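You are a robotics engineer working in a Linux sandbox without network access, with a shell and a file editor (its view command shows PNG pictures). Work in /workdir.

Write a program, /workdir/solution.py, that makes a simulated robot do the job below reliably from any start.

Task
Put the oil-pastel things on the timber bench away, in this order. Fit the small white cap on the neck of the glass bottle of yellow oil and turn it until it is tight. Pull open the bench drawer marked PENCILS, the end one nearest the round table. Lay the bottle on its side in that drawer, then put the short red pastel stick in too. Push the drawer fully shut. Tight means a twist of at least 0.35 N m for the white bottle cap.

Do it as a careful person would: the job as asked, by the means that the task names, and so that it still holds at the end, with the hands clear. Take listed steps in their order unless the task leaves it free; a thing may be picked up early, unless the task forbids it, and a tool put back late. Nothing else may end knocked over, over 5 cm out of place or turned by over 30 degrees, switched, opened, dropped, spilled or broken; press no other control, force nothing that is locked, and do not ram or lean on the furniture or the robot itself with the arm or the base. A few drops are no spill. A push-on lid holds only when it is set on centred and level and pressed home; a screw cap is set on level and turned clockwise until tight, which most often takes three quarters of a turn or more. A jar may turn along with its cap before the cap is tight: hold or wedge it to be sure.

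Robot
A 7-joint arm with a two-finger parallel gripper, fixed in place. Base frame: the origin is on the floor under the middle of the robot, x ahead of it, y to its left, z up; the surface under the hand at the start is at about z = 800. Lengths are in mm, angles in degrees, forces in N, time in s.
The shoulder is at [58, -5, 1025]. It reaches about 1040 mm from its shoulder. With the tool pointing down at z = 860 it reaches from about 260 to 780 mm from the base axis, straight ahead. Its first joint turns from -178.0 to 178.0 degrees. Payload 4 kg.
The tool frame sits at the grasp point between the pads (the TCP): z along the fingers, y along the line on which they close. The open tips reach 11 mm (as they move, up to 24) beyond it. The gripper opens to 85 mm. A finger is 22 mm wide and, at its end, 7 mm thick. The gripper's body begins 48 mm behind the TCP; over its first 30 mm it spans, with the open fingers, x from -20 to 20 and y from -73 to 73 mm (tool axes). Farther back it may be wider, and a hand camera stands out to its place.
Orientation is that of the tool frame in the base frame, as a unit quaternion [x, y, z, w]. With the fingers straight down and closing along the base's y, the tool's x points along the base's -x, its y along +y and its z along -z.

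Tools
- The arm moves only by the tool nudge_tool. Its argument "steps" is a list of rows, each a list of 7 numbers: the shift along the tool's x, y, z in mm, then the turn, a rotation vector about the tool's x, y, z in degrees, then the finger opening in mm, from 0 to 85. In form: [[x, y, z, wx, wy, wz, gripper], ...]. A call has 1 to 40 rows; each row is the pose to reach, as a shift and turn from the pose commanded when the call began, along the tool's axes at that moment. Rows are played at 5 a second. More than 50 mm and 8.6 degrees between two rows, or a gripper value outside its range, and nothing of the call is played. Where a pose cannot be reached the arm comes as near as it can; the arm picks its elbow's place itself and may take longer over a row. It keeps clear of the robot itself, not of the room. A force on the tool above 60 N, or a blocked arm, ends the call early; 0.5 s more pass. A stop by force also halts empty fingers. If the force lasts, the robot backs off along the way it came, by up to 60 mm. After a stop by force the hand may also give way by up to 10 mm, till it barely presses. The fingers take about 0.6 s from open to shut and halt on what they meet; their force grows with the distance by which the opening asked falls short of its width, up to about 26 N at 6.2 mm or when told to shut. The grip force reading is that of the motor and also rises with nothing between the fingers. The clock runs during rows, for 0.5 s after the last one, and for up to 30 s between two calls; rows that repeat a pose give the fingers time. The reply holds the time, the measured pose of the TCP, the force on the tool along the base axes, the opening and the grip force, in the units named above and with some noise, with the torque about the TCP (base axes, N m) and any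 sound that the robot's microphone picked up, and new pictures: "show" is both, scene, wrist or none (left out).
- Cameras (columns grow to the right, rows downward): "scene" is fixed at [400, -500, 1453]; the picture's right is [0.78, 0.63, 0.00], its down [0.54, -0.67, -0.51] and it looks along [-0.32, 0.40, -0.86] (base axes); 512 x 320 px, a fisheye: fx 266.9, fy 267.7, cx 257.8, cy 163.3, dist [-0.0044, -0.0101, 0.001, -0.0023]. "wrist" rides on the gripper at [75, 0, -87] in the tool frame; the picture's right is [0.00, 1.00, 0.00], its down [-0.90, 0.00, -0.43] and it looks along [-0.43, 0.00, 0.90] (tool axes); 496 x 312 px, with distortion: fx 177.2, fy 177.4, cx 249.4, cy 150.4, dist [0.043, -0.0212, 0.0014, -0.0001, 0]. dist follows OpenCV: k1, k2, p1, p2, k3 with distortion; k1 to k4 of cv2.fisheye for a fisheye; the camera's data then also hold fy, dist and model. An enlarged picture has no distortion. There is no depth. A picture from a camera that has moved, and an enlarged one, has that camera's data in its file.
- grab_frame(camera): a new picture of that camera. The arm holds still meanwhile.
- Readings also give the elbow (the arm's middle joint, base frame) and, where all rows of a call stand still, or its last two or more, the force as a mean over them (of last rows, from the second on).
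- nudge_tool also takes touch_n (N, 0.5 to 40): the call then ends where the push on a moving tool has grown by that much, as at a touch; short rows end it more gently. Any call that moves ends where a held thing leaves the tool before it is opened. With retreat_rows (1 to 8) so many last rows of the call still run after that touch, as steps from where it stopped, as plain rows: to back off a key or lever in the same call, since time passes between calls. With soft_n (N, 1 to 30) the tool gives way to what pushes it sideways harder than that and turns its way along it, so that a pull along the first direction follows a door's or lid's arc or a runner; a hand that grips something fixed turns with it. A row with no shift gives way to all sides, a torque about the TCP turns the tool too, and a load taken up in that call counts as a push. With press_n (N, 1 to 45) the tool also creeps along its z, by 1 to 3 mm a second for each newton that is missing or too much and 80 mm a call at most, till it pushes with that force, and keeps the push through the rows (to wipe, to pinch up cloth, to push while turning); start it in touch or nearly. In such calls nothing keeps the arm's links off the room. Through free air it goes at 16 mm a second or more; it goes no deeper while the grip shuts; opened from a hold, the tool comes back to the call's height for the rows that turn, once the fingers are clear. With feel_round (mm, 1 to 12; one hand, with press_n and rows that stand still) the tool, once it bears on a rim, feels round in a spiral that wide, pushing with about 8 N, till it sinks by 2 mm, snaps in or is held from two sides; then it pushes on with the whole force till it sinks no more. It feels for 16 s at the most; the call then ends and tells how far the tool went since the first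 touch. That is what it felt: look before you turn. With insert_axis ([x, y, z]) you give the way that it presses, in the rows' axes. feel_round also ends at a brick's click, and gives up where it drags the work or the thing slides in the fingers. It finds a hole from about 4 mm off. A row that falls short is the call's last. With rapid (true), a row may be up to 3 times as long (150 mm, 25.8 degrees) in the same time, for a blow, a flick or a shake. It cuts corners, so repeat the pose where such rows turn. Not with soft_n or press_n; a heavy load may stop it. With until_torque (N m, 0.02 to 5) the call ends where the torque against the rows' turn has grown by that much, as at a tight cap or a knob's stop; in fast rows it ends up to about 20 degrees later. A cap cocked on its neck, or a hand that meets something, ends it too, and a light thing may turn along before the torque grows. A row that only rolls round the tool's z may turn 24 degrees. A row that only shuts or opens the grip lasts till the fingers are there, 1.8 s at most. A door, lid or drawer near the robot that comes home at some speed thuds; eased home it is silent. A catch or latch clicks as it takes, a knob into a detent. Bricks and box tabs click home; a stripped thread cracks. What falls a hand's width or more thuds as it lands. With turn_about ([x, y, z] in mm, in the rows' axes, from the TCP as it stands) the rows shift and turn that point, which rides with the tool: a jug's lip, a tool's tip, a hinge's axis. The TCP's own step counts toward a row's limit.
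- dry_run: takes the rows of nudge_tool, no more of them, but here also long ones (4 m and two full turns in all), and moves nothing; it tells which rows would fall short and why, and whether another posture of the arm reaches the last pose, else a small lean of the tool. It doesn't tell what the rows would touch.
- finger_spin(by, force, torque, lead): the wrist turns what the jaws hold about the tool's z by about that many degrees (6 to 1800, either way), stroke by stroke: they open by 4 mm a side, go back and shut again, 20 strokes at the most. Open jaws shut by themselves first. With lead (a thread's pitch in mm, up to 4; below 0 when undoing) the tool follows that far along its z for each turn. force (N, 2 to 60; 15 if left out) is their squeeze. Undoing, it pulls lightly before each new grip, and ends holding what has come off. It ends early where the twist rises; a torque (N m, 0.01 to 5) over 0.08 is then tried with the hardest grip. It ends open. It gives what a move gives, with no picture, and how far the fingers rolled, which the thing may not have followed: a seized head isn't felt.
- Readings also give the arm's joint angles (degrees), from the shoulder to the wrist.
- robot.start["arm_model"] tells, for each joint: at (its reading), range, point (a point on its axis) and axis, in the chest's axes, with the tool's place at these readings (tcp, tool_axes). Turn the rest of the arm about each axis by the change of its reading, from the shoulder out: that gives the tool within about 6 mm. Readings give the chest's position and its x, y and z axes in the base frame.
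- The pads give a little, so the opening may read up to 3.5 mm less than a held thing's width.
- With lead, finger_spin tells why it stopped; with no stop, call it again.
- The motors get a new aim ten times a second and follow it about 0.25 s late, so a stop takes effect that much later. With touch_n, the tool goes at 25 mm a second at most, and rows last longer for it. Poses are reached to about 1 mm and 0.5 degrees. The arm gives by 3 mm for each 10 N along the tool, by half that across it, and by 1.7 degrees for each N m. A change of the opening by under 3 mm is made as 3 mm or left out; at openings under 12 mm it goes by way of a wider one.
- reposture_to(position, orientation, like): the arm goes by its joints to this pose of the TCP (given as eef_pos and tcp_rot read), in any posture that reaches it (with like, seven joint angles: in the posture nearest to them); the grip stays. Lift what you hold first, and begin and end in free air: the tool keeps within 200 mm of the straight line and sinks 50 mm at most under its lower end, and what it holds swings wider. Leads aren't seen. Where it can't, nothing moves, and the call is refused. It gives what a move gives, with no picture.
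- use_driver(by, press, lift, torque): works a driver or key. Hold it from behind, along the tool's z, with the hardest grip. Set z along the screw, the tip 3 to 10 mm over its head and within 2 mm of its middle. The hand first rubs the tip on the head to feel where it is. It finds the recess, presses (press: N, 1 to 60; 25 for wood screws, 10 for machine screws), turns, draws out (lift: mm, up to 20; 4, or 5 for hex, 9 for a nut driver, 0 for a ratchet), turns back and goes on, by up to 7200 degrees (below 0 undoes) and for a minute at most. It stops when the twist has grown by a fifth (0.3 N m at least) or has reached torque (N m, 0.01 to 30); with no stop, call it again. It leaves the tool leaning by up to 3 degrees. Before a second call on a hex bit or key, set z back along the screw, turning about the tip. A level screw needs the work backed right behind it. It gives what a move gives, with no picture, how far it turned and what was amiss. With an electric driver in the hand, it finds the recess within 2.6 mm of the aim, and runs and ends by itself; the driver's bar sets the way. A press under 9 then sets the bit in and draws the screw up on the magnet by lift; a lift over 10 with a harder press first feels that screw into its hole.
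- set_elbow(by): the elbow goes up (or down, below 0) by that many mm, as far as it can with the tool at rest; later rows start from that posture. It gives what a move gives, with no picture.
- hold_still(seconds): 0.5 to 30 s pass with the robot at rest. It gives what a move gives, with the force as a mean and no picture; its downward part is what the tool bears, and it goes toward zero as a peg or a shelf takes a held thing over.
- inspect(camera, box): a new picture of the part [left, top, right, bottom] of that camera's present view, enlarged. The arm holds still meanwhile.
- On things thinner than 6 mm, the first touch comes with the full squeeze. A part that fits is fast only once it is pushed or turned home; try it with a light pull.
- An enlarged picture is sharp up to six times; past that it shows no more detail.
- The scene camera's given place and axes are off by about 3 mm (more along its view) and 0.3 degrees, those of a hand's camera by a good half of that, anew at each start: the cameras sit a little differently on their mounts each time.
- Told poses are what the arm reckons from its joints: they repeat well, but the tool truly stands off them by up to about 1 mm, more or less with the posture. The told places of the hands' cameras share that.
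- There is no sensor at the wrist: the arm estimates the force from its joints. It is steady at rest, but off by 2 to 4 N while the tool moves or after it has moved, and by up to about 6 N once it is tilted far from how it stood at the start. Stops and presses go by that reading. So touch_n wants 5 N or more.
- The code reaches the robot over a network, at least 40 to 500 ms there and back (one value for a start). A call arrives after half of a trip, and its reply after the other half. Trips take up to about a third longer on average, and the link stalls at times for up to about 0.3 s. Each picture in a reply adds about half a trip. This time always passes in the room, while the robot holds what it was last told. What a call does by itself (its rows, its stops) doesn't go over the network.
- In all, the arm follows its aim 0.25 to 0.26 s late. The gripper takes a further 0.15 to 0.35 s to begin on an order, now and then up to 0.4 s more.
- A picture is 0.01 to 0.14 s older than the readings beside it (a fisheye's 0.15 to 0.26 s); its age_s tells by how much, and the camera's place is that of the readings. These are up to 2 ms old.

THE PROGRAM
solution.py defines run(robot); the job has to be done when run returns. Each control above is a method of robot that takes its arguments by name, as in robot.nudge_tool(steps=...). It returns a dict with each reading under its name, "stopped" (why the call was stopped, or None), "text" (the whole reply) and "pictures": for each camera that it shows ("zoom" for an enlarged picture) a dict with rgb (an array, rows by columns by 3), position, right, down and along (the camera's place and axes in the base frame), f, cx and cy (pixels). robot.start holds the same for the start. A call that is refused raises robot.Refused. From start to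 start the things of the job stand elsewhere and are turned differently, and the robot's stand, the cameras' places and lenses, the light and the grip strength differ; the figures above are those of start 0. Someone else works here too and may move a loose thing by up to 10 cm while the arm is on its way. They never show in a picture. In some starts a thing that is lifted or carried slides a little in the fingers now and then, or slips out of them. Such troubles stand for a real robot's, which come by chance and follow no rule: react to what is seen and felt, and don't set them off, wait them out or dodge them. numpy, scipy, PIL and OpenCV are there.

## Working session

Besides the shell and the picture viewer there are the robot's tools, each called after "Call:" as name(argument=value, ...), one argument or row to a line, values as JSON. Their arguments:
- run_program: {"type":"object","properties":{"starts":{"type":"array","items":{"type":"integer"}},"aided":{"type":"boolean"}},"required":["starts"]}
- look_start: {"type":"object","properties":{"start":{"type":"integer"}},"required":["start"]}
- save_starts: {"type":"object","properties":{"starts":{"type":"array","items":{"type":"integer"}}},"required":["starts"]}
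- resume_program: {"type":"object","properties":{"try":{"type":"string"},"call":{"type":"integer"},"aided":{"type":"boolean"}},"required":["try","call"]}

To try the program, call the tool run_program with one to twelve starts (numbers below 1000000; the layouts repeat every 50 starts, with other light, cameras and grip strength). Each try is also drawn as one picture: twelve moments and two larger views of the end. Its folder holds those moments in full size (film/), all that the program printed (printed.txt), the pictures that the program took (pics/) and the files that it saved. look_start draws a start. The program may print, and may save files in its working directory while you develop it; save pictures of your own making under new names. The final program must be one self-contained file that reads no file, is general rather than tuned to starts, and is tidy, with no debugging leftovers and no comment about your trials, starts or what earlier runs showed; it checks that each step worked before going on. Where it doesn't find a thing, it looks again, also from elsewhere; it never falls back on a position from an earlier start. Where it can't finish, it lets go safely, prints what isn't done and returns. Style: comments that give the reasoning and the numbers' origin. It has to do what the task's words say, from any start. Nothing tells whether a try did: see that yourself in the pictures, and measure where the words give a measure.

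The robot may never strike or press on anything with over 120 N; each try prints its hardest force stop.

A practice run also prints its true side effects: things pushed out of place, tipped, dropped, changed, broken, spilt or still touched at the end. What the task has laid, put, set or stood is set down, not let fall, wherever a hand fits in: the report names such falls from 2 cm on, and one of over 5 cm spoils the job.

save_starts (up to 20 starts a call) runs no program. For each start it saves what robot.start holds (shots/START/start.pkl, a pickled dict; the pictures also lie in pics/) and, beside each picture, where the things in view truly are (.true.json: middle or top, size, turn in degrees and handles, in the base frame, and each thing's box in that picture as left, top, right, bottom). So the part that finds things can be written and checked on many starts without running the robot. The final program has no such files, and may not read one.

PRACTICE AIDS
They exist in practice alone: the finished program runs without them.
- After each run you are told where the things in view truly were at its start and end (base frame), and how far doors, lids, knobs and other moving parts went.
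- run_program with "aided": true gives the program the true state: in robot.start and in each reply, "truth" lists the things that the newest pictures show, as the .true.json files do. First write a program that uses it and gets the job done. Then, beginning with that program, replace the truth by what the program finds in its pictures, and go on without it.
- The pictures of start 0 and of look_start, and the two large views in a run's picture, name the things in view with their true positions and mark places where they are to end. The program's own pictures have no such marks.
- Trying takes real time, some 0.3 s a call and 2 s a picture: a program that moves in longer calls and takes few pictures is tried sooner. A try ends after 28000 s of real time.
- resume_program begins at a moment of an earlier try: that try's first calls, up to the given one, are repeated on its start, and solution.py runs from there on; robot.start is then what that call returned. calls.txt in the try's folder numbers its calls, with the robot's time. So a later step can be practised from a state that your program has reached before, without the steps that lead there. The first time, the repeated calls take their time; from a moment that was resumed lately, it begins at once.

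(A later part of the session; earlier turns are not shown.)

```bash
cd /workdir; cat dev/parts/c0_thing.py dev/parts/c1_eyes.py
```

```text
# ---------------------------------------------------------------- seeing

CAMERA_IN_TOOL = np.array([75.0, 0.0, -87.0])


class Thing(namedtuple("Thing", "name middle heading lying capped", defaults=(0.0, False, False))):
    """A loose thing; the heading of one that lies is that from its foot to its top."""

    @property
    def radius(self):
        return {"cap": CAP_RADIUS, "bottle": BOTTLE_RADIUS, "pastel": PASTEL_WIDTH / 2}[self.name]

    @property
    def length(self):
        bottle = CAPPED_HEIGHT if self.capped else BOTTLE_HEIGHT
        return {"cap": CAP_HEIGHT, "bottle": bottle, "pastel": PASTEL_LENGTH}[self.name]

    @property
    def floor(self):
        """The height of what it rests on."""
        return self.middle[2] - (self.radius if self.lying else self.length / 2)

    @property
    def on_top(self):
        """On the bench, not in the drawer."""
        return self.middle[2] > BENCH_Z

    @property
    def footprint(self):
        return max(self.length / 2, self.radius) if self.lying else self.radius

    def ends(self):
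        """The ends of a rod of the thing's radius that about covers it."""
        half = max(self.length / 2 - self.radius / 2, 1) * (level(self.heading) if self.lying else UP)
        return self.middle - half, self.middle + half

    def resting_on(self, floor):
        return self._replace(middle=self.middle + (floor - self.floor) * UP)

    def shift_by(self, shifts):
        """Its middles and headings after rows of x, y and a third number: how far
        it rises if it stands, and how far its end swings if it lies."""
        return (self.middle + shifts * (1, 1, not self.lying),
                self.heading + np.degrees(shifts[..., 2] / self.footprint) * self.lying)

    def shifted(self, shift):
        middle, heading = self.shift_by(shift)
        return self._replace(middle=middle, heading=heading)

    def turn_to(self, other):
        if not self.lying:
            return 0.0
        return wrapped(other.heading - self.heading, 180 if self.name == "pastel" else 360)

    def change_to(self, other):
        """How far it has moved at the most, to lie as the other does."""
        if other.lying != self.lying:
            return np.inf
        return np.linalg.norm(other.middle - self.middle) + np.radians(abs(self.turn_to(other))) * self.footprint

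    def carry_along(self, pose, other):
        """A pose that is to the other as the given one is to this."""
        rotation = turn("z", self.turn_to(other))
        return make_pose(other.middle + rotation @ (pose[:3, 3] - self.middle), rotation @ pose[:3, :3])


class View:
    """A picture with its camera, taken with the hand at a pose and the fingers at a width."""

    def __init__(self, picture, pose, width):
        self.position = np.array(picture["position"], float)
        self.axes = np.column_stack([picture["right"], picture["down"], picture["along"]])
        self.focal = np.array([picture["f"], picture.get("fy", picture["f"])])
        self.centre = np.array([picture["cx"], picture["cy"]])
        self.distortion = np.array(picture.get("dist", np.zeros(5)), float)
        self.size = np.array(picture["rgb"].shape[1::-1])
        # Differences of logarithms don't depend on the exposure or the colour cast.
        red, green, blue = np.log(np.moveaxis(picture["rgb"], 2, 0).astype(np.float32) + 12)
        self.bright = green
        self.white = blue + 2 * (blue - red)        # white over wood over oil
        self.plain = blue - red                     # steel over wood, in sun or shade
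        self.red = red - 1.5 * green + 0.5 * blue   # the pastel over wood and oil
        self.pale = green + 6 * np.minimum(green - red, -0.03)      # the bench top over soil and mulch
        # What the gripper hides: the hulls of its fingers and its body, in the tool frame.
        half, tip = width / 2, 26 - width / 7
        finger = np.array([(12, half - 2, tip), (12, half + 10, tip), (-12, half - 2, tip - 20), (14, 75, -55),
                           (14, 42 + 0.7 * half, -27), (20, 0.7 * half - 4, -60), (20, 0.7 * half, -80), (20, 75, -80)])
        self.hidden = np.zeros(green.shape, np.uint8)
        for part in (finger, finger * (1, -1, 1), list(itertools.product([20], (-45, 45), (-52, -80)))):
            cv2.fillConvexPoly(self.hidden, cv2.convexHull(self.project(to_base(pose, part)).astype(np.int32)), 1)

    def project(self, points):
        """Column and row of points; far outside the picture for those that are behind."""
        local = (points - self.position) @ self.axes
        flat = local[..., :2] / np.maximum(local[..., 2:], 1e-3)
        x, y = flat[..., :1], flat[..., 1:]
        k1, k2, p1, p2, k3 = self.distortion
        # The polynomial holds within the picture only, and would fold far points back into it.
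        square = np.minimum(x * x + y * y, 3)
        bend = 1 + square * (k1 + square * (k2 + square * k3)) + 2 * np.clip(p1 * y + p2 * x, -0.01, 0.01)
        return np.clip((flat * bend + square * (p2, p1)) * self.focal + self.centre, -9999, 9999)

    def pixel_size(self, point):
        """In mm, at a point."""
        return np.linalg.norm(point - self.position) / self.focal[0]

    def sample(self, image, points):
        """An image's values at rows of points; NaN outside of it and behind the gripper."""
        return cv2.remap(np.where(self.hidden, np.float32("nan"), image), self.project(points).astype(np.float32),
                         None, cv2.INTER_LINEAR, borderValue=np.nan)

    def edge_score(self, image, points, tangents, weights, reach):
        """How well each row of points lies on edges of the image, from -1 to 1.

        Seen along its tangent, an edge is to be higher on the left.  It is
        sampled reach mm to either side; no one point counts for too much.
        """
        image = blurred(image, np.clip(0.5 * reach / self.pixel_size(points.mean(axis=(0, 1))), 0.5, 12))
        across = reach * unit(np.cross(tangents, points - self.position))
        step = np.nan_to_num(self.sample(image, points + across) - self.sample(image, points - across))
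        return step / (np.abs(step) + 0.25) @ weights / weights.sum()


def blurred(image, pixels):
    return cv2.GaussianBlur(image, (0, 0), pixels)


def climb(score, start, reach, finest):
    """Refine three numbers, all in mm, on ever finer grids; gives them and their score."""
    steps = np.array(list(itertools.product(range(-2, 3), repeat=3)))
    while True:
        for _ in range(4):
            tries = start + 0.5 * reach * steps
            scores = score(tries, reach)
            start = tries[np.argmax(scores)]
            if np.abs(steps[np.argmax(scores)]).max() < 2:
                break
        if reach <= finest:
            return start, scores.max()
        reach /= 2


def polyline(corners, spacing):
    """Points and tangents along straight edges."""
    points = [np.linspace(a, b, int(np.linalg.norm(b - a) / spacing) + 2)[1:-1]
              for a, b in zip(np.array(corners[:-1], float), corners[1:])]
    return np.vstack(points), np.vstack([np.tile(unit(row[-1] - row[0]), (len(row), 1)) for row in points])


# ---- the bench

def rough_bench(views):
    """A first bench frame, or None: its top is pale and smooth, the ground darker or speckled."""
    cell, half, arm = 16.0, 150, 75
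    offsets = cell * np.arange(-half, half + 1)
    plane = np.dstack([*np.meshgrid(offsets, offsets), np.full((len(offsets),) * 2, BENCH_Z)])
    votes = []
    for view in views:
        grain = np.abs(blurred(view.bright, 1.2) - blurred(view.bright, 3))
        # In sun and shade this is about 9.5 for the top, and 7 to 8 for the ground.
        smooth = blurred(view.bright, 3) - np.log(blurred(grain, 3) + 0.003)
        votes.append(view.sample(np.tanh(smooth - 8.4), plane))
    votes = (np.nansum(votes, axis=0) / np.maximum(np.isfinite(votes).sum(axis=0), 1)).astype(np.float32)
    corners, around = plane[arm:-arm, arm:-arm], plane[half - arm:half + arm + 1, half - arm:half + arm + 1]
    best, bench = 0, None
    for heading in range(0, 360, 3):
        inward, left = level(heading), level(heading + 90)
        x, y = around @ inward, around @ left
        # Left out are the canvases, the chairs, and the drawers' fronts that may show under the edge.
        bare = (x > 0) & (y < 0) & (x < np.where(y > CLUTTER_Y, 650, CLUTTER_X))
        ground = ((x < -40) | (y > 20) & (x < 300)) * np.exp(-np.maximum(-x, y).clip(0) / 300)
        template = bare - ground - 0.5 * ((y > 0) & (y < 100) & (x > 300))
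        beside_robot = np.maximum(corners @ inward, -corners @ left) > 150
        scores = cv2.matchTemplate(votes, template.astype(np.float32), cv2.TM_CCORR)
        _, score, _, (column, row) = cv2.minMaxLoc(scores, beside_robot.astype(np.uint8))
        if score > best:
            best, bench = score, make_pose(at_height(corners[row, column], 0), turn("z", heading))
    return bench


def fit_bench(views, bench):
    """Refine a bench frame on the top's two edges; gives it, and the score of the worse edge."""
    edges = [polyline([(700, 0, BENCH_Z), (0, 0, BENCH_Z)], 10), polyline([(0, 0, BENCH_Z), (0, -900, BENCH_Z)], 10)]

    def frames(tries):
        return np.array([bench @ make_pose((x, y, 0), turn("z", np.degrees(swing / 400))) for x, y, swing in tries])

    def scores(tries, reach):
        moves = frames(tries).transpose(0, 2, 1)
        for points, tangents in edges:
            shown = [np.isfinite(view.sample(view.pale, to_base(bench, [points]))[0]) + 1e-6 for view in views]
            yield sum(weights.sum() * view.edge_score(view.pale, points @ moves[:, :3, :3] + moves[:, 3:, :3],
                                                      tangents @ moves[:, :3, :3], weights, reach)
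                      for view, weights in zip(views, shown)) / max(np.sum(shown), 20)
    best, _ = climb(lambda tries, reach: sum(scores(tries, reach)), np.zeros(3), 24, 3)
    return frames([best])[0], min(scores([best], 6))[0]


# ---- the things

# Outlines of round things, as seen from any side.  A row holds a point, its tangent
# and a weight.  Points and tangents count along four ways: toward the camera across
# the axis, to the picture's right, along the axis from the foot, and the picture's up.

def rim(height, radius, begin, end, weight, count=12):
    """Part of a circle round the axis; 0 degrees is nearest to the camera.
    With rising angles the whiter side is above the near half, and within the far one."""
    angle, way = np.radians(np.linspace(begin, end, count)), np.sign(end - begin)
    cos, sin, one = np.cos(angle), np.sin(angle), np.ones(count)
    return np.column_stack([radius * cos, radius * sin, height * one, 0 * one,
                            -way * sin, way * cos, 0 * one, 0 * one, weight / count * one])


def flanks(begin, end, radius, weight, count=4):
    """Both sides of a cylinder; with rising heights it is whiter than what is behind it."""
    return np.array([(0, side * radius, height, 0, 0, 0, side * np.sign(end - begin), 0, weight / count / 2)
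                     for side in (-1, 1) for height in np.linspace(begin, end, count)])


def dome(height, radius, weight, count=5):
    """Both sides of a dark half ball, short of its top."""
    return np.array([(0, side * radius * np.cos(angle), height, radius * np.sin(angle),
                      0, np.sin(angle), 0, -side * np.cos(angle), weight / count / 2)
                     for side in (-1, 1) for angle in np.radians(np.linspace(0, 35, count))])


def stick_ends(length, weight):
    """The upper and lower edges at both ends of a square stick."""
    return np.array([(near, across, height, 0, 0, way, 0, 0, weight / 8)
                     for height, way in ((0, 1), (length, -1)) for near in (-5, 5) for across in (-3, 3)])


# Heights and radii as fitted to wrist pictures.  The glass neck hardly shows; the white ring under it does.
RING = np.vstack([rim(119.0, 15.1, -90, 90, 2), rim(125.2, 12.5, 80, -80, 1.5)])
LABEL = np.vstack([rim(76.2, BOTTLE_RADIUS, 75, -75, 2), rim(19.3, BOTTLE_RADIUS, -75, 75, 1)])
BODY = np.vstack([LABEL, flanks(90, 80, BOTTLE_RADIUS, 1, 2), dome(90, BOTTLE_RADIUS, 1)])
CAPPED_TOP = np.vstack([rim(119.0, 15.1, -70, 70, 1.5), rim(146.1, 17.3, 100, 260, 1), flanks(128, 143, 17.3, 1.5)])
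CAP = np.vstack([rim(21.3, 17.3, 90, 270, 4.5), flanks(5, 16, 17.3, 1, 2),
                 rim(21.3, 17.3, -80, 80, 2), rim(0, 17.3, -80, 80, 2.5)])
HELD_CAP = np.vstack([rim(21.3, 17.15, 110, 250, 1, 20), rim(0, 17.15, -80, 80, 1, 20)])
PASTEL = np.vstack([flanks(4, PASTEL_LENGTH - 4, 6.8, 2, 8), stick_ends(PASTEL_LENGTH, 1)])
HANDLE_BAR = flanks(-40, 40, 4.1, 1, 10)
# The PENCILS label, from the bar's middle along the bench's axes.
HANDLE_LABEL = polyline([(37.5, 40, 29), (37.5, -40, 29), (37.5, -40, 49.3), (37.5, 40, 49.3), (37.5, 40, 29)], 5)

# In an enlarged picture a thing in full view scores about 0.7, and other things 0.2 to 0.4.
# The bottle scores less where the gap in its label faces the camera.
ENOUGH, SURE = {"bottle": 0.38, "cap": 0.5, "pastel": 0.5}, 0.6


def lay_out(view, outline, feet, axes):
    """An outline's points, tangents and weights, for things with these feet and axes."""
    axes = np.broadcast_to(axes, feet.shape)
    back = unit(view.position - feet - outline[:, 2].mean() * axes)
    right = unit(np.cross(axes, back) + 1e-9)
    ways = np.stack([np.cross(right, axes), right, axes, np.cross(back, right)], axis=1)
    return feet[:, None] + outline[:, :4] @ ways, outline[:, 4:8] @ ways, outline[:, 8]


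def rate(view, thing, shifts, reach, outline=None):
    """How well a picture shows the thing after each of those shifts."""
    if outline is None:
        bottle = np.vstack([BODY, CAPPED_TOP if thing.capped else RING])
        outline = {"cap": CAP, "pastel": PASTEL, "bottle": bottle}[thing.name]
    middles, headings = thing.shift_by(shifts)
    angles = np.radians(headings)
    axes = np.column_stack([np.cos(angles), np.sin(angles), 0 * angles]) if thing.lying else UP
    image = view.red if thing.name == "pastel" else view.white
    return view.edge_score(image, *lay_out(view, outline, middles - thing.length / 2 * axes, axes), reach)


def fit(view, thing):
    """The thing as it best fits a picture near its given place, and the score."""
    def score(shifts, reach):
        # Its height is known, but for the few mm that the camera may be off.
        return rate(view, thing, shifts, reach) - 0.003 * (shifts[:, 2] * (not thing.lying)) ** 2
    finest = max(2.0 if thing.lying else 0.5, 1.2 * view.pixel_size(thing.middle))
    best, quality = climb(score, np.zeros(3), 4.0, finest)
    return thing.shifted(best), quality


def scan(view, thing, places, count):
    """The likeliest few of many places for a thing, well apart, as fits with their scores."""
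    angles = np.arange(0, 180 if thing.name == "pastel" else 360, 15 if thing.lying else 360)
    shifts = np.vstack([np.column_stack([(places - thing.middle)[:, :2], np.full(len(places), swing)])
                        for swing in np.radians(angles) * thing.footprint])
    scores = np.concatenate([rate(view, thing, part, 4.0) for part in np.array_split(shifts, 1 + len(shifts) // 4000)])
    found = []
    for _ in range(count):
        best = shifts[np.argmax(scores)]
        found.append(fit(view, thing.shifted(best)))
        scores[np.linalg.norm((shifts - best)[:, :2], axis=1) < 25] = -1
    return found


def disc(centre, radius, spacing=4.0):
    """A horizontal grid of points."""
    offsets = spacing * np.arange(-(radius // spacing), radius // spacing + 1)
    return centre + np.array([(x, y, 0) for x in offsets for y in offsets if np.hypot(x, y) <= radius])


class Eyes:
    """Takes wrist pictures and finds things in them."""

    def __init__(self, hand):
        self.hand = hand
        # The camera rides on the hand, so one picture tells where a point will lie in any other.
        self.first_pose = hand.pose
        self.first_view = View(hand.reading["pictures"]["wrist"], hand.pose, hand.width)

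    def view(self):
        picture = self.hand.robot.grab_frame(camera="wrist")["pictures"]["wrist"]
        return View(picture, self.hand.pose, self.hand.width)

    def zoom(self, point, span, width=None):
        """An enlarged picture that shows span mm round a point.  It has an exposure of
        its own, and so also shows what the sun bleaches in the whole picture."""
        first = self.first_view
        point = to_base(self.first_pose, to_local(self.hand.pose, point))
        pixels = first.project(point + span / 2 * np.vstack([first.axes.T[:2], -first.axes.T[:2]]))
        extent = first.size * np.clip((np.ptp(pixels, axis=0) / first.size).max(), 0.17, 1)
        corner = np.clip(pixels.mean(axis=0) - extent / 2, 0, first.size - extent)
        reply = self.hand.robot.inspect(camera="wrist", box=[int(edge) for edge in (*corner, *(corner + extent))])
        return View(reply["pictures"]["zoom"], self.hand.pose, width or self.hand.width)

    def close_look(self, thing):
        """The best fit within 30 mm of a thing's supposed place, and its score."""
        view = self.zoom(thing.middle, thing.length + 75)
        return max(scan(view, thing, disc(thing.middle, 30), 2), key=lambda found: found[1])

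    def find(self, view, guesses, best=None, best_score=0):
        """Look in a picture for a thing, given as pairs of how and where it may lie.  Its likeliest
        places are then checked in enlarged pictures.  Gives it, or else the best that was known."""
        likely = [found for thing, places in guesses for found in scan(view, thing, places, 3)]
        for thing, score in sorted(likely, key=lambda found: -found[1])[:3]:
            if score > 0.6 * ENOUGH[thing.name] and best_score < SURE:
                thing, score = self.close_look(thing)
                if score > max(best_score, ENOUGH[thing.name]):
                    best, best_score = thing, score
        return best

    def find_again(self, thing):
        """A thing where it was, or as far off as someone may have moved it; else None."""
        seen, score = self.close_look(thing)
        if score > SURE or score > ENOUGH[thing.name] and thing.change_to(seen) < 10:
            return seen
        return self.find(self.view(), [(thing, disc(thing.middle, 130))], seen if score > ENOUGH[thing.name] else None, score)

    def sag(self, bottle):
        """How far the upright, capped bottle in the fingers hangs under its supposed place."""
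        shifts = np.vstack([disc(-drop * UP, 3, 1.5) for drop in range(-4, 45, 2)])
        return -shifts[np.argmax(rate(self.view(), bottle, shifts, 1.5, CAPPED_TOP)), 2]

    def cap_and_neck(self, cap, bottle):
        """The held cap's middle and the mouth of the bottle under it, each None if it
        doesn't show.  Both come from one picture, so that the camera's errors cancel."""
        view = self.zoom(cap.middle - 15 * UP, 75, width=85.0)
        places = []
        for thing, outline, enough in ((cap, HELD_CAP, 0.35), (bottle, RING, 0.55)):
            shifts = np.vstack([disc(height * UP, 10, 1.5) for height in (-6, -3, 0, 3)])
            start = shifts[np.argmax(rate(view, thing, shifts, 1.5, outline))]
            best, score = climb(lambda tries, reach: rate(view, thing, tries, reach, outline), start, 1.0, 0.25)
            places.append(thing.middle + best if score > enough else None)
        middle, neck = places
        return middle, None if neck is None else neck + BOTTLE_HEIGHT / 2 * UP

    def find_handle(self, bench, expected):
        """The middle of the bar that has the label over it, anywhere along the drawer's way, or None."""
        axes = bench[:3, :3].T
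        for span in (170, 1000):
            view = self.zoom(expected + 15 * UP, span)

            def score(shifts, reach):
                middles = expected + shifts @ axes
                points, tangents = (rows @ axes for rows in HANDLE_LABEL)
                bar = view.edge_score(view.plain, *lay_out(view, HANDLE_BAR, middles, axes[1]), reach)
                label = view.edge_score(view.white, middles[:, None] + points, tangents, np.ones(len(points)), reach)
                return (bar + label) / 2 - 0.001 * shifts[:, 2] ** 2
            shifts = np.array(list(itertools.product(range(-300, 301, 4), range(-16, 17, 4), (-3, 0, 3))), float)
            best, quality = climb(score, shifts[np.argmax(score(shifts, 3.0))], 2.0, max(1.0, view.pixel_size(expected)))
            if quality > 0.38:
                return expected + best @ axes
        return None
```

```bash
cd /workdir; sed -n 1,380p dev/parts/d_job.py
```

```text
# ---------------------------------------------------------------- the job

HOVER_Z = 1020.0                  # the finger tips pass 40 mm over the bottle
CAP_CARRY_Z = 995.0               # the held cap's rim passes 25 mm over the neck
BOTTLE_CARRY_Z = 896.0            # its foot swings 30 mm over the bench as it is tipped
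NEAREST_SPOT = 480.0              # from the shoulder
LOW_GRIP_HEIGHT = 38.0            # held so low, the open bottle can't be tripped by its foot rubbing on the bench
LIFTING_REACH = 900.0             # at 990 the shoulder is too weak for the full bottle, so it is drawn in as it rises
UPRIGHT_REACH = {"bottle": 660.0, "cap": 700.0, "pastel": 700.0}      # with the hand upright over it
PULL = (190.0, 300.0)             # less leaves no room for bottle and hand; the runners end at 340
HALFWAY = 100.0                   # from here on the hand may stand steeply over the handle
HANDLE_OPENING = 36.0
FINGER_TIP, FINGER_HALF_WIDTH = 24.0, 11.0
STANDOFF = {"cap": 70.0, "pastel": 70.0, "bottle": 100.0}
# Points of the bench frame to look at, and from how far round to the side.
VIEWPOINTS = [(250, -280, 0), (420, -230, 25), (160, -480, -25), (130, -130, -40), (300, -300, 50)]

# Nothing but friction keeps the bottle from turning along with its cap: the
# wrist torque shows 0.0116 N m for each newton on its foot, 4 of them its own.
# So 44 N on the cap hold it up to 0.55 N m, and beyond that it slips, which
# spares the thread.  The pads can't pass that much on; the palm can.
TIGHT = 0.35
RUN_DOWN_PRESS, TIGHTEN_PRESS = 10.0, 44.0
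RUN_DOWN_TURN = 270.0             # the cap seats about 245 degrees after it is set on
PALM = 49.0                       # behind the TCP
NECK_PLAY = 1.5                   # how far off the neck's axis the cap still goes on


def pinch_pose(thing, heading, pitch, roll=0.0):
    """A grasp of a low thing: the lowest corner of the shut fingers ends
    2.5 mm over what the thing lies on, beside the thing's middle."""
    sin, cos = np.sin(np.radians(pitch)), np.cos(np.radians(pitch))
    position = at_height(thing.middle, thing.floor + 2.5 + FINGER_TIP * sin + FINGER_HALF_WIDTH * cos)
    return tool_pose(position - FINGER_HALF_WIDTH * cos * level(heading), heading, pitch, roll)


class Job:
    def __init__(self, robot):
        self.hand = Hand(robot)
        self.planner = self.hand.planner
        self.eyes = Eyes(self.hand)
        self.bench = None             # the bench frame, once it is found
        self.things = {}              # where each was last seen
        self.pulled = 0.0             # how far the drawer is out
        self.capped = False
        self.setbacks = 0             # tries at the present step that didn't work
        self.moves = Counter()        # how often each thing was moved to make way for that step
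        self.random = np.random.default_rng(0)

    # ---- what is where

    @property
    def inward(self):
        """The heading in which the drawer shuts."""
        return heading_of(self.bench[:3, 0])

    def reach(self, point):
        return apart(point, self.planner.shoulder)

    def bearing(self, point):
        return heading_of(point - self.planner.shoulder)

    def handle(self, pulled):
        return to_base(self.bench, (HANDLE_X - pulled, DRAWER_Y, HANDLE_Z))

    def drawer_parts(self, pulled):
        frame = self.bench @ make_pose((-pulled, DRAWER_Y, 0), np.eye(3))
        inner, low = FRONT_X + FRONT_THICKNESS, DRAWER_FLOOR_Z - 10
        return [box(frame, (FRONT_X, -FRONT_HALF_WIDTH, low), (inner, FRONT_HALF_WIDTH, DRAWER_TOP_Z)),
                box(frame, (inner, -DRAWER_HALF_WIDTH - 14, low), (400, -DRAWER_HALF_WIDTH, 745)),
                box(frame, (inner, DRAWER_HALF_WIDTH, low), (400, DRAWER_HALF_WIDTH + 14, 745))]

    def obstacles(self, but=None, drawer=True):
        """The furniture, and all loose things but the one that is handled."""
        found = [box(self.bench, (0, -BENCH_LENGTH, 0), (BENCH_DEPTH, 0, BENCH_Z)),
                 box(self.bench, (CLUTTER_X, -BENCH_LENGTH, 0), (BENCH_DEPTH, CLUTTER_Y, 820)),      # canvases
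                 box(self.bench, (530, -BENCH_LENGTH, 0), (BENCH_DEPTH, -460, 880)),     # boards
                 box(self.bench, (480, -BENCH_LENGTH, 0), (BENCH_DEPTH, -950, 1080)),    # paint bottles
                 box(self.bench, (-100, 230, 0), (2000, 2000, 900))]                     # chairs, round table
        if drawer and self.pulled > 0:
            found += self.drawer_parts(self.pulled)
        for name, thing in self.things.items():
            if name != but and (drawer or thing.on_top):
                found.append(rod(*thing.ends(), thing.radius + (8 if name == "bottle" else 0)))
        return found

    def travel(self, posture):
        """Change posture high over the bench, where it doesn't matter what was moved on it."""
        if self.bench is None:
            below = box(np.eye(4), (-2000, -2000, 0), (2000, 2000, 900))
            obstacles = [below]
        else:
            obstacles = self.obstacles() + [box(self.bench, (0, -BENCH_LENGTH, 0), (BENCH_DEPTH, 0, 975))]
        self.hand.travel(posture, obstacles)

    def hover(self, pose, z=HOVER_Z):
        """A pose high over another, drawn toward the robot as far as the arm needs."""
        pose = raised_to(pose, max(z, pose[2, 3]))
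        wrist = backed(pose, WRIST_BEHIND_TCP)[:3, 3] - self.planner.shoulder
        excess = np.hypot(*wrist[:2]) - np.sqrt(max((WRIST_REACH[1] - 25) ** 2 - wrist[2] ** 2, 0))
        return shifted(pose, -max(excess, 0) * level(heading_of(wrist)))

    def way_in(self, grasp, standoff):
        near = backed(grasp, standoff)
        return [self.hover(near), near, grasp]

    def way_out(self, pose, standoff):
        return self.way_in(pose, standoff)[::-1]

    def choose(self, plans, but=None, drawer=True):
        """The more setbacks there were, the less it keeps to the same plan."""
        plans = [plan._replace(cost=plan.cost + self.random.uniform(0, 5 * self.setbacks)) for plan in plans]
        return self.planner.choose(plans, self.obstacles(but, drawer), self.hand.joints)

    def repeat(self, step):
        """Try a step until it tells that it is done."""
        self.setbacks, self.moves = 0, Counter()
        for _ in range(15):
            try:
                if step():
                    return
            except Slipped:
                self.let_go()
        raise Stuck("a step kept going wrong")

    # ---- looking

    def find_bench(self):
        """Look round from above, since the robot may stand at any side of the corner;
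        then check the edges from over the top, where nothing but the ground lies beyond them."""
        views = []
        side = 1 if self.bearing(self.hand.position) > 0 else -1
        # True edges mostly score 0.6 to 0.8, but only 0.4 with the top in shade and the soil in the sun.
        for bearings, height, enough in (((60, 0, -60), 1200, 0.5), ((-90, -30, 30, 90), 1280, 0.4),
                                         ((120, 45, -45, -120), 1130, 0.28)):
            for bearing in side * np.array(bearings):
                position = at_height(self.planner.shoulder + 460 * level(bearing), height)
                choice = self.planner.choose([Plan([tool_pose(position, bearing, 56)], 85.0)], [], self.hand.joints)
                if choice:
                    self.travel(choice[1])
                    views.append(self.eyes.view())
            self.bench = rough_bench(views)
            if self.bench is not None:
                self.bench, _ = fit_bench(views, self.bench)
                for x, y, swing in VIEWPOINTS[0], VIEWPOINTS[3]:
                    if self.look_from_above(to_base(self.bench, (x, y, BENCH_Z)), swing):
                        bench, score = fit_bench([self.eyes.view()], self.bench)
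                        if score > enough:
                            self.bench = bench
                            return
            self.bench = None
        raise Stuck("the bench wasn't found")

    def look_from_above(self, target, side, height=480.0):
        """Put the camera over the near side of a point, with that point well above the fingers in its picture."""
        plans = []
        for slant, swing in itertools.product((20, 28, 36, 44, 12), (0, -15, 15)):
            heading = self.bearing(target) + side + swing
            # The camera looks 25.5 degrees under the fingers' line; the point is to lie 14 over its axis.
            pose = tool_pose(np.zeros(3), heading, 90 - slant + 14 - 25.5)
            camera = target + height * (UP - np.tan(np.radians(slant)) * level(heading))
            pose = placed(pose, camera - pose[:3, :3] @ CAMERA_IN_TOOL)
            plans.append(Plan([pose], 85.0, 0.3 * abs(slant - 20) + 0.2 * abs(swing)))
        choice = self.choose(plans)
        if choice:
            self.travel(choice[1])
        return bool(choice)

    def guesses(self, name):
        """How and where a thing may lie.  One that slipped may have fallen over, or into the drawer."""
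        usual = Thing(name, np.zeros(3), lying=name == "pastel", capped=self.capped)
        top = to_base(self.bench, [(x, y, BENCH_Z) for x in range(4, 640, 4) for y in range(-800, -3, 4)
                                   if x < CLUTTER_X + 20 or y > CLUTTER_Y - 20])
        found = [(usual.resting_on(BENCH_Z), top)]
        if self.pulled > 0:
            lying = usual._replace(lying=True)
            found.append((lying.resting_on(DRAWER_FLOOR_Z), self.drawer_spots(lying.radius, 60)))
            if not usual.lying:
                found.append((lying.resting_on(BENCH_Z), top[::3]))
        return found

    def need(self, *names):
        """Search for those of the things whose place isn't known: from one
        viewpoint after another, first in whole pictures, then part by part."""
        viewpoints = list(VIEWPOINTS)
        if self.pulled > 0:
            viewpoints.insert(1, (-self.pulled / 2, DRAWER_Y, 0))
        for enlarged, (x, y, side) in itertools.product((False, True), viewpoints):
            target = to_base(self.bench, (x, y, BENCH_Z))
            if set(names) - set(self.things) and self.look_from_above(target, side):
                for centre in disc(target, 150, 150) if enlarged else [target]:
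                    view = self.eyes.zoom(centre, 250) if enlarged else self.eyes.view()
                    for name in sorted(set(names) - set(self.things)):
                        thing = self.eyes.find(view, self.guesses(name))
                        if thing:
                            self.things[name] = thing
        if set(names) - set(self.things):
            raise Stuck("not found: " + ", ".join(sorted(set(names) - set(self.things))))

    def look_again(self, name, supposed):
        """See a thing anew from where the hand is; gives how far it is from where it was supposed."""
        seen = self.eyes.find_again(self.things.pop(name))
        if seen is None:
            return np.inf
        self.things[name] = seen
        return supposed.change_to(seen)

    # ---- picking up and setting down

    def pick(self, name, choice, width):
        """Play a plan's first three poses and take hold of the thing.

        It is looked at again on the way, since someone may have moved it.  Gives it
        as it lay, or None, with the hand back up, if that didn't work.  From then on
        its place counts as unknown, so that it is searched for should it slip.
        """
        plan, posture = choice
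        high, near, grasp = plan.poses[:3]
        planned = self.things[name]
        self.travel(posture)
        self.hand.grip(plan.opening)
        if self.look_again(name, planned) > 25:
            self.setbacks += name not in self.things
            return None
        near = planned.carry_along(near, self.things[name])
        self.hand.go(near)
        if self.look_again(name, planned) < 30:
            grasp = planned.carry_along(grasp, self.things[name])
            near = backed(grasp, STANDOFF[name])
            self.hand.go(near, backed(grasp, 0.55 * STANDOFF[name]), speed=100)
            if self.look_again(name, self.things[name]) < 8 and not self.hand.feel(grasp, speed=25):
                self.hand.settle(grasp)
                if abs(self.hand.grip(0) - width) < 5:
                    self.hand.trail = [self.hand.pose]
                    return self.things.pop(name)
                self.hand.grip(plan.opening)
        self.hand.go(near, high)
        self.setbacks += 1
        return None

    def set_down(self, pose, opening):
        """Lower what is held until it bears, also if it slid in the fingers, and let go.
        A touch that comes early may be a flicker of the force reading, and is tried again, firmer."""
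        for force in (6, 12):
            if not self.hand.feel(shifted(pose, -12 * UP), force, speed=12):
                raise Stuck("nothing was felt under the held thing")
            if self.hand.position[2] < pose[2, 3] + 5:
                break
        self.hand.grip(opening)

    def let_go(self):
        """Take what is still carried back the way it came and set it down; then clear off."""
        trail = self.hand.trail
        opening = min(85, self.hand.width + 26)
        if trail and self.hand.grip(0) > 5:       # the fingers take a moment to shut on nothing
            self.hand.go(*trail[:0:-1], speed=120, within=8)
            if self.hand.width > 5:
                self.set_down(trail[0], opening)
        self.hand.grip(opening)
        self.hand.go(*self.way_out(self.hand.pose, 40)[1:], speed=120)

    def well_placed(self, thing):
        """Within the upright hand's reach, and off the bench's edges."""
        x, y, _ = to_local(self.bench, thing.middle)
        return NEAREST_SPOT - 40 < self.reach(thing.middle) < UPRIGHT_REACH[thing.name] and x > 40 and y < -40

    def free_spots(self, name):
        """Some places on the bench, with their costs, that the upright hand reaches: away
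        from the edges and the other things, and not in the hand's way to those."""
        grid = [(x, y, BENCH_Z) for x in range(50, 460, 15) for y in range(-640, -49, 15) if x < 260 or y > -400]
        spots = to_base(self.bench, grid)
        reach = np.linalg.norm((spots - self.planner.shoulder)[:, :2], axis=1)
        way = np.linalg.norm(spots - at_height(self.things[name].middle, BENCH_Z), axis=1)
        fit = (reach > NEAREST_SPOT) & (reach < UPRIGHT_REACH[name] - 12) & (way > 25 + 50 * self.moves[name])
        costs = (0.04 * np.abs(reach - 585) + 0.015 * way
                 + 0.12 * np.maximum(0, 100 - np.abs(grid)[:, :2].min(axis=1)))
        for other in self.things.values():
            if other.name != name and other.on_top:
                foot = at_height(other.middle, BENCH_Z)
                gap = np.linalg.norm(spots - foot, axis=1)
                fit &= gap > 95
                costs += 0.1 * np.maximum(0, 170 - gap)
                if name == "bottle" and other.name == "cap" and self.reach(foot) > UPRIGHT_REACH["cap"]:
                    costs += 0.15 * np.maximum(0, 200 - rod(at_height(self.planner.shoulder, BENCH_Z), foot, 0)(spots))
        chosen = []
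        while fit.any() and len(chosen) < 10:
            best = np.argmin(np.where(fit, costs, np.inf))
            chosen.append((costs[best], spots[best]))
            fit &= np.linalg.norm(spots - spots[best], axis=1) > 40
        return chosen

    def moving_plans(self, name):
        """A thing is carried just over the bench, and higher only where something lies between."""
        thing = self.things[name]
        foot = at_height(thing.middle, BENCH_Z)
        others = [other for other in self.things.values() if other.name != name and other.on_top]
        drag = max(0, self.reach(foot) - LIFTING_REACH) if name == "bottle" else 0
        plans, grasps = [], self.grasps(name, LOW_GRIP_HEIGHT)
        for cost, spot in self.free_spots(name):
            track = rod(foot, spot, thing.footprint + 12)
            crossed = {other.name for other in others if track(at_height(other.middle, BENCH_Z)) < other.footprint}
            if crossed and drag > 0:
                continue
            lift = 36.0 if crossed else 14.0
            for grasp, swing in itertools.product(grasps, (0, -30, 30)):
                begin = grasp.poses[0]
                rotation = turn("z", wrapped(self.bearing(spot) - self.bearing(foot)) + swing)
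                end = make_pose(spot + rotation @ (begin[:3, 3] - foot), rotation @ begin[:3, :3])
                way_in, way_out = self.way_in(begin, STANDOFF[name]), self.way_out(end, STANDOFF[name])
                lifted, over = shifted(begin, lift * UP + drag * unit(spot - foot)), shifted(end, lift * UP)
                arch = way_in[1::-1] + way_out[:0:-1] if "bottle" in crossed else []
                plans.append(Plan([*way_in, lifted, *arch, over, *way_out], grasp.opening,
                                  cost + grasp.cost + 0.05 * abs(swing) + 0.5 * lift + 5 * len(arch), (grasp.note, spot)))
        return plans

    def bring_near(self, name):
        """Move a thing to where the upright hand reaches it; tells whether there was a way."""
        choice = self.choose(self.moving_plans(name), but=name)
        if choice is None:
            return False
        plan = choice[0]
        width, spot = plan.note
        thing = self.pick(name, choice, width)
        if thing:
            begin, lifted, *way, end, back, high = plan.poses[2:]
            self.hand.go(shifted(self.hand.pose, (lifted - begin)[:3, 3]), speed=60, within=8)
            self.hand.go(*way, speed=110, spin=25, within=8)
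            self.set_down(end, plan.opening)
            self.things[name] = thing._replace(middle=at_height(spot, thing.middle[2]),
                                               heading=thing.heading + heading_of(end[:3, 1]) - heading_of(begin[:3, 1]))
            self.moves[name] += 1
            self.hand.go(back, speed=120)
            self.hand.go(high)
        return True

    def rearrange(self, name):
        """Move a thing to a better place.  Where there is no way, or that hasn't helped, another may be in the way."""
        wanted = self.things[name]
        done = self.moves if self.well_placed(wanted) else {**self.moves, name: 0}
        on_top = [thing for thing in self.things.values() if thing.on_top]
        on_top.sort(key=lambda thing: (done.get(thing.name, 0), apart(thing.middle, wanted.middle)))
        if not any(self.bring_near(thing.name) for thing in on_top):
            raise Stuck(f"the {name} is out of reach")

    def grasps(self, name, height=BOTTLE_GRIP_HEIGHT):
        """Ways to take a thing, each a plan of one pose with the width of a good hold.
        A standing bottle is taken at that height over its foot."""
        thing = self.things[name]
        bearing = self.bearing(thing.middle)
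        found = []
        if name == "bottle" and thing.lying:
            middle = thing.middle + (BOTTLE_GRIP_HEIGHT - thing.length / 2) * level(thing.heading)
            for lean in (0, 15, -15, 29, -29, 45, -45):
                pose = backed(tool_pose(middle, thing.heading, 90 + lean), 3)
                found.append(Plan([pose], 85.0, 0.1 * abs(lean), 2 * BOTTLE_RADIUS))
        elif name == "bottle":
            # From the side, so that a quarter turn lays it down with the hand above it.
            for pitch, swing in itertools.product((15, 22, 29), range(-75, 76, 15)):
                middle = at_height(thing.middle, thing.floor + height)
                pose = backed(tool_pose(middle, bearing + swing, pitch), 3)
                found.append(Plan([pose], 85.0, 0.06 * abs(swing) + 0.2 * abs(pitch - 22), 2 * BOTTLE_RADIUS))
        elif name == "cap":
            for pitch, swing in itertools.product((80, 70, 60, 50, 40, 30), range(-90, 91, 30)):
                found.append(Plan([pinch_pose(thing, bearing + swing, pitch)], 60.0,
                                  0.15 * (90 - pitch) + 0.03 * abs(swing), 2 * CAP_RADIUS))
        else:
            for pitch, quarter in itertools.product((80, 70, 60, 50, 40, 32, 25, 20), (0, 90, 180, 270)):
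                by_ends = quarter % 180 > 0
                # Fingers that close on the stick turn it straight, so they may come askew.
                for skew in (0, -8, 8) if by_ends else (0, -15, 15, -30, 30, -45, 45):
                    heading = thing.heading + quarter + skew
                    swing = abs(wrapped(heading - bearing))
                    if swing < 100:
                        found.append(Plan([pinch_pose(thing, heading, pitch)], 85.0 if by_ends else 42 + 0.8 * abs(skew),
                                          0.15 * (90 - pitch) + 0.02 * swing + 0.25 * abs(skew) + 6 * by_ends,
                                          PASTEL_LENGTH if by_ends else PASTEL_WIDTH))
        return self.planner.sift(found, self.obstacles(name))
```

```bash
cd /workdir; sed -n 381,720p dev/parts/d_job.py
```

```text
    # ---- step 1: the cap

    def capping_plans(self):
        cap, bottle = self.things["cap"], self.things["bottle"]
        plans = []
        for roll, more in itertools.product(range(-180, 180, 20), (0, -60, -120)):
            grasp = pinch_pose(cap, self.bearing(cap.middle), 90, roll)
            over = placed(rolled(grasp, more), at_height(bottle.middle, CAP_CARRY_Z))
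            poses = self.way_in(grasp, STANDOFF["cap"]) + [backed(grasp, 40), self.hover(grasp, CAP_CARRY_Z), over]
            for stroke in (180, 300):
                turns = [rolled(over, stroke * part / 3) for part in (1, 2, 3)]
                plans.append(Plan(poses + turns, 60.0, 0.02 * abs(more) + 0.04 * (300 - stroke), stroke))
        return plans

    def cap_bottle(self):
        self.need("bottle", "cap", "pastel")
        if not self.well_placed(self.things["bottle"]):
            self.rearrange("bottle")
            return False
        choice = self.choose(self.capping_plans(), but="cap")
        if choice is None:
            self.rearrange("cap")
            return False
        cap = self.pick("cap", choice, 2 * CAP_RADIUS)
        if not cap:
            return False
        held = to_local(self.hand.pose, cap.middle)
        self.hand.go(*choice[0].poses[3:6])
        if self.look_again("bottle", self.things["bottle"]) > 25 or not self.set_cap_on(held):
            self.let_go()
            self.things["cap"] = cap
            self.setbacks += 1
            return False
        self.run_cap_down(choice[0].note)
        # The torque is read to about 0.06 N m, so a close first result is followed by another go.
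        if not any(self.tighten_cap() >= TIGHT + margin for margin in (0.08, 0.03, 0, 0, 0)):
            raise Stuck("the cap didn't get tight")
        self.capped = True
        self.things["bottle"] = self.things["bottle"]._replace(capped=True)
        self.hand.go(raised_to(self.hand.pose, CAP_CARRY_Z), self.hover(self.hand.pose))
        return True

    def set_cap_on(self, held):
        """Lower the cap, which is held at that point of the tool frame, onto the neck; tells
        whether it went on.  Where it lands on the rim it is lifted and tried at the likeliest
        place that is left: sliding it about would tip the bottle."""
        upright = tool_pose(np.zeros(3), heading_of(self.hand.pose[:3, 0]), 90)
        bottle = self.things["bottle"]
        above = at_height(bottle.middle, BENCH_Z + BOTTLE_HEIGHT + CAP_HEIGHT / 2 + 12)
        self.hand.go(placed(upright, above - upright[:3, :3] @ held))
        places = disc(np.zeros(3), 6, 0.5)
        fits = 1 / (1 + np.exp(4 * (np.linalg.norm(places[:, None] - places, axis=-1) - NECK_PLAY)))
        chance = (1 + np.sum(places ** 2, axis=1) / 4) ** -2.5
        for _ in range(10):
            cap, mouth = self.eyes.cap_and_neck(Thing("cap", to_base(self.hand.pose, held)), bottle)
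            if cap is None or mouth is None:
                break
            held = to_local(self.hand.pose, cap)
            on_rim = mouth + CAP_HEIGHT / 2 * UP - upright[:3, :3] @ held
            aim = placed(upright, on_rim + places[np.argmax(fits @ chance)])
            self.hand.settle(shifted(aim, 5 * UP))
            touched = self.hand.feel(shifted(aim, -24 * UP), speed=12)
            landed = self.hand.position - on_rim
            if touched and landed[2] < -9:        # it sinks by 15 mm onto the thread
                self.hand.trail = []
                return True
            chance *= 1 - 0.9 * fits[np.argmin(np.linalg.norm(places - at_height(landed, 0), axis=1))]
            self.hand.go(raised_to(self.hand.pose, on_rim[2] + 9))
        return False

    def run_cap_down(self, stroke):
        """Turn the cap between the pads till it seats; the bottle then turns along."""
        left = RUN_DOWN_TURN
        while True:
            self.hand.press(RUN_DOWN_PRESS)
            self.hand.twist(min(stroke, left), 45, press_n=RUN_DOWN_PRESS)
            self.hand.press(1, rows=8)
            pose = self.hand.pose
            self.hand.grip(85)
            left -= stroke
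            if left <= 0:
                return
            self.hand.twist(-stroke, 70)
            self.hand.settle(rolled(pose, -stroke))
            self.hand.grip(0)

    def tighten_cap(self):
        """Press the palm on the cap and turn; gives the torque that was reached."""
        pose = self.hand.pose
        on_cap = tool_pose(at_height(pose[:3, 3], BENCH_Z + CAPPED_HEIGHT - PALM), heading_of(pose[:3, 0]), 90)
        self.hand.go(rolled(shifted(on_cap, 18 * UP), -65), speed=80)
        # The force readings have an offset, so the same steps are made in free air first.
        idle = np.mean([self.hand.turn_step(4) for _ in range(4)], axis=0)
        self.hand.settle(placed(self.hand.pose, on_cap[:3, 3] + 12 * UP))
        if not self.hand.feel(shifted(self.hand.pose, -22 * UP), speed=15):
            raise Stuck("the cap wasn't felt on the bottle")
        # The arm sags outward as it presses, which would lever the bottle onto its
        # rim.  Giving way by 0.4 mm a newton takes that push off again.
        load, given, torques = idle, np.zeros(3), []
        for force, angle in [(16, 0), (24, 0), (32, 0), (39, 0), (TIGHTEN_PRESS, 0)] + [(TIGHTEN_PRESS, 4)] * 9:
            way = 0.4 * at_height(load - idle, 0)
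            load = self.hand.turn_step(angle, way, press_n=force)
            given += way
            torques.append(load[2] - idle[2])
        self.hand.turn_step(0, -given, rows=14, press_n=1)
        self.hand.go(placed(self.hand.pose, on_cap[:3, 3] + 30 * UP), speed=60)
        return np.mean(torques[-5:])

    # ---- steps 2 and 5: the drawer

    def handle_choice(self, now, then):
        """A way to take the bar, between a finger above and one below it, and to
        slide the drawer from one opening to another."""
        out = -self.bench[:3, 0]
        grasps = []
        for pitch, swing, roll in itertools.product((20, 30, 40, 50, 60, 68), (0, -15, 15, -30, 30), (-90, 90)):
            grasp = tool_pose(self.handle(now), self.inward, pitch, roll)
            # The bar lies in the pads' plane however the hand swings about its closing line.
            # It is held 11 mm from the tips, which so stay clear of the drawer's front.
            grasp = backed(make_pose(grasp[:3, 3], grasp[:3, :3] @ turn("y", swing)), 11)
            grasps.append(Plan([grasp], HANDLE_OPENING, 0.12 * abs(swing) + 0.15 * abs(pitch - 35)))
        plans = [plan._replace(poses=self.way_in(plan.poses[0], 60)
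                               + self.way_out(shifted(plan.poses[0], (then - now) * out), 60), note=then)
                 for plan in self.planner.sift(grasps, self.drawer_parts(now))]
        return self.choose(plans, drawer=False)

    def longest_pull(self):
        """How far the drawer can come out, clear of the robot's own plate, and be shut again."""
        edge = np.linspace((FRONT_X, DRAWER_Y - FRONT_HALF_WIDTH, 720), (FRONT_X, DRAWER_Y + FRONT_HALF_WIDTH, 720), 34)
        for pull in np.arange(PULL[1], PULL[0] - 1, -10):
            if (PLATE(to_base(self.bench, edge - (pull, 0, 0))).min() > 18
                    and self.handle_choice(HALFWAY, pull) and self.handle_choice(pull + 5, HALFWAY)):
                return pull
        raise Stuck("there is no room to open the drawer")

    def see_handle(self):
        """Gives the handle's place, or None.  While the drawer is untouched this near
        look corrects the bench frame; later it tells how far the drawer is out."""
        seen = self.eyes.find_handle(self.bench, self.handle(self.pulled))
        if seen is not None and self.pulled == 0:
            self.bench = shifted(self.bench, at_height(seen - self.handle(0), 0))
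        elif seen is not None:
            self.pulled = (self.handle(0) - seen) @ self.bench[:3, 0]
        return seen

    def take_handle(self, goal):
        """Grip the handle so as to slide the drawer to the goal or, where no one grip
        does for all the way, to halfway.  Gives that opening, or None if it didn't work."""
        choice = self.handle_choice(self.pulled, goal)
        if choice is None and abs(self.pulled - HALFWAY) > 30:
            choice = self.handle_choice(self.pulled, HALFWAY)
        if choice is None:
            raise Stuck("the drawer's handle is out of reach")
        plan, posture = choice
        high, near, grasp = plan.poses[:3]
        expected = self.handle(self.pulled)
        self.travel(posture)
        self.hand.opening = HANDLE_OPENING
        self.hand.go(near)
        seen = self.see_handle()
        if seen is not None and apart(seen, expected) < 30:
            grasp = shifted(grasp, seen - expected)
            self.hand.go(backed(grasp, 40))
            if not self.hand.feel(grasp, speed=25) and abs(self.hand.grip(0) - HANDLE_WIDTH) < 5:
                return plan.note
            self.hand.grip(HANDLE_OPENING)
        self.hand.go(near, high)
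        self.setbacks += 1
        return None

    def slide_drawer(self, goal):
        """Slide the drawer toward an opening, and look where it ends; tells whether it came up against a stop."""
        stop = self.take_handle(goal)
        if stop is None:
            return False
        inward, begin = self.bench[:3, 0], self.hand.pose
        end = shifted(begin, (self.pulled - stop) * inward)
        # The hand gives way to the runners.  The last bit home is eased, until the stop is felt.
        self.hand.move(end if stop > 0 else shifted(end, -15 * inward), speed=100, soft_n=10)
        home = stop == 0 and self.hand.feel(shifted(end, 25 * inward), force=12, speed=5)
        self.pulled += (begin[:3, 3] - self.hand.position) @ inward
        self.hand.grip(HANDLE_OPENING)
        _, near, high = self.way_out(self.hand.pose, 60)
        self.hand.go(near)
        self.see_handle()
        self.hand.go(high)
        return home

    def open_drawer(self):
        pull = self.longest_pull()
        self.slide_drawer(pull)
        return self.pulled > pull - 15

    def shut_drawer(self):
        # Two looks at the handle from different sides may differ by some 6 mm.
        return self.slide_drawer(0.0) and self.pulled < 8

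    # ---- steps 3 and 4: into the drawer

    def drawer_spots(self, margin, count=9):
        """Points on the floor of the drawer's open part."""
        front = FRONT_X + FRONT_THICKNESS - self.pulled
        grid = itertools.product(np.linspace(front + margin, -margin, count),
                                 DRAWER_Y + np.linspace(margin - DRAWER_HALF_WIDTH, DRAWER_HALF_WIDTH - margin, count + 2),
                                 [DRAWER_FLOOR_Z])
        return to_base(self.bench, list(grid))

    def laying_poses(self, lean):
        """Tool poses that have the bottle lying in the drawer, if the fingers lean that much toward its foot."""
        walls = self.obstacles("bottle")
        found = []
        for spot, swing in itertools.product(self.drawer_spots(48), range(0, 360, 30)):
            heading = self.inward + swing
            middle = spot + BOTTLE_RADIUS * UP
            axis = middle + np.outer((29 - BOTTLE_GRIP_HEIGHT, 45, CAPPED_HEIGHT - BOTTLE_GRIP_HEIGHT - 17), level(heading))
            # The foot's rim stands out 12 mm more than a ball would.
            gaps = distance_from(walls, axis) - (BOTTLE_RADIUS + 6, BOTTLE_RADIUS, CAP_RADIUS + 7)
            if gaps.min() > 10:
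                # Along the drawer it doesn't roll when that is shut; at one side it leaves room for the pastel.
                # Room beyond its foot is for the case that it slides in the fingers on the way.
                aside = abs(to_local(self.bench, middle)[1] - DRAWER_Y)
                spare = distance_from(walls, axis[0] - 35 * level(heading)) - BOTTLE_RADIUS
                cost = (0.1 * abs(wrapped(swing, 180)) + 0.15 * max(0, 65 - aside)
                        + 0.5 * max(0, 25 - gaps.min()) + 0.25 * max(0, 8 - spare))
                pose = backed(tool_pose(middle, heading, 90 + lean), 3)
                found.append(Plan([pose, raised_to(pose, BOTTLE_CARRY_Z)], 85.0, cost, heading))
        return self.planner.sift(found, walls)

    def bottle_plans(self):
        plans, lays = [], {}
        for grasp in self.grasps("bottle"):
            begin = grasp.poses[0]
            heading = heading_of(begin[:3, 1]) + 90
            pitch = round(np.degrees(np.arctan2(-begin[2, 2], begin[:3, 2] @ level(heading))))
            tip = 0 if self.things["bottle"].lying else 90
            if pitch not in lays:
                lays[pitch] = self.laying_poses(pitch + tip - 90)[:30]
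            for lay in lays[pitch]:
                end, over = lay.poses
                lifted = raised_to(begin, BOTTLE_CARRY_Z)
                short = wrapped(lay.note - heading)
                for change in (short, short - np.copysign(360, short)):
                    if abs(change) < 215:
                        turning = [tool_pose(lifted[:3, 3] + part * (over[:3, 3] - lifted[:3, 3]),
                                             heading + part ** 2 * change, pitch + tip * np.sin(np.pi / 2 * part))
                                   for part in (0.25, 0.5, 0.75)]
                        high = self.hover(tool_pose(over[:3, 3], lay.note, 90))       # from here all of it shows
                        poses = self.way_in(begin, STANDOFF["bottle"]) + [lifted, *turning, over, end, over, high]
                        plans.append(Plan(poses, 85.0, grasp.cost + lay.cost + 0.02 * abs(change), lay.note))
        return plans

    def lay_bottle(self):
        """It is in once it has borne on the drawer's floor, still held at its full width."""
        self.need("bottle")
        if not self.things["bottle"].on_top:
            return True
        choice = self.choose(self.bottle_plans(), but="bottle")
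        if choice is None:
            self.rearrange("bottle")
            return False
        bottle = self.pick("bottle", choice, 2 * BOTTLE_RADIUS)
        if not bottle:
            return False
        lifted, *way, end, over, high = choice[0].poses[3:]
        taken = self.hand.position
        self.hand.go(raised_to(self.hand.pose, lifted[2, 3]), speed=100)
        # Held far above its centre of mass it would swing down when it is tipped.
        if not bottle.lying and self.eyes.sag(bottle._replace(middle=bottle.middle + self.hand.position - taken)) > 8:
            raise Slipped()
        self.hand.go(*way, shifted(end, 20 * UP), within=8)
        self.set_down(end, 85)
        heading = choice[0].note
        middle = backed(end, -3)[:3, 3] + (CAPPED_HEIGHT / 2 - BOTTLE_GRIP_HEIGHT) * level(heading)
        laid = Thing("bottle", middle, heading, lying=True, capped=True)
        self.hand.go(over, high)
        # It may roll a little, and the pastel is to go beside it.
        self.things["bottle"] = self.eyes.find_again(laid) or laid
        return True

    def pastel_plans(self):
        pastel = self.things["pastel"]
        obstacles = self.obstacles("pastel")
        plans = []
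        for pitch in (90, 75, 60):
            ends = []
            for spot, heading in itertools.product(self.drawer_spots(38), self.inward + np.arange(0, 360, 30)):
                lying = pastel._replace(middle=spot + PASTEL_WIDTH / 2 * UP, heading=heading)
                gap = distance_from(obstacles, np.linspace(*lying.ends(), 5)).min()
                if gap > 20:
                    pose = pinch_pose(lying, heading, pitch)
                    ends.append(Plan([pose, raised_to(pose, 870)], 36.0, 0.2 * max(0, 60 - gap), lying))
            ends = self.planner.sift(ends, obstacles)
            for heading, end in itertools.product((pastel.heading, pastel.heading + 180), ends[:130]):
                grasp = pinch_pose(pastel, heading, pitch)
                over = raised_to(end.poses[0], 870)
                poses = self.way_in(grasp, STANDOFF["pastel"]) + [raised_to(grasp, 860), over, end.poses[0], over, self.hover(over)]
                change = abs(wrapped(end.note.heading - heading))
                plans.append(Plan(poses, 36.0, end.cost + 0.2 * (90 - pitch) + 0.02 * change, end.note))
        return plans

    def put_pastel(self):
        self.need("pastel")
        if not self.things["pastel"].on_top:
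            return True
        choice = self.choose(self.pastel_plans(), but="pastel")
        if choice is None:
            self.rearrange("pastel")
            return False
        if not self.pick("pastel", choice, PASTEL_WIDTH):
            return False
        *way, end, over, high = choice[0].poses[3:]
        self.hand.go(*way, shifted(end, 15 * UP))
        self.set_down(end, 30)
        self.hand.go(shifted(end, 70 * UP))
        self.things["pastel"] = choice[0].note
        seen = self.look_again("pastel", choice[0].note) < 60
        self.hand.go(over, high)
        return seen


def run(robot):
    job = Job(robot)
    steps = [("capping the bottle", job.cap_bottle), ("opening the drawer", job.open_drawer),
             ("laying the bottle in the drawer", job.lay_bottle), ("putting the pastel in", job.put_pastel),
             ("shutting the drawer", job.shut_drawer)]
    try:
        job.find_bench()
        while steps:
            job.repeat(steps[0][1])
            steps.pop(0)
    except (Stuck, robot.Refused) as trouble:
        print(f"Stopped: {trouble}. Not done: {', '.join(name for name, _ in steps)}.")
        try:
            job.let_go()
        except (Stuck, Slipped, robot.Refused):
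            print("The hand couldn't be taken clear.")
```

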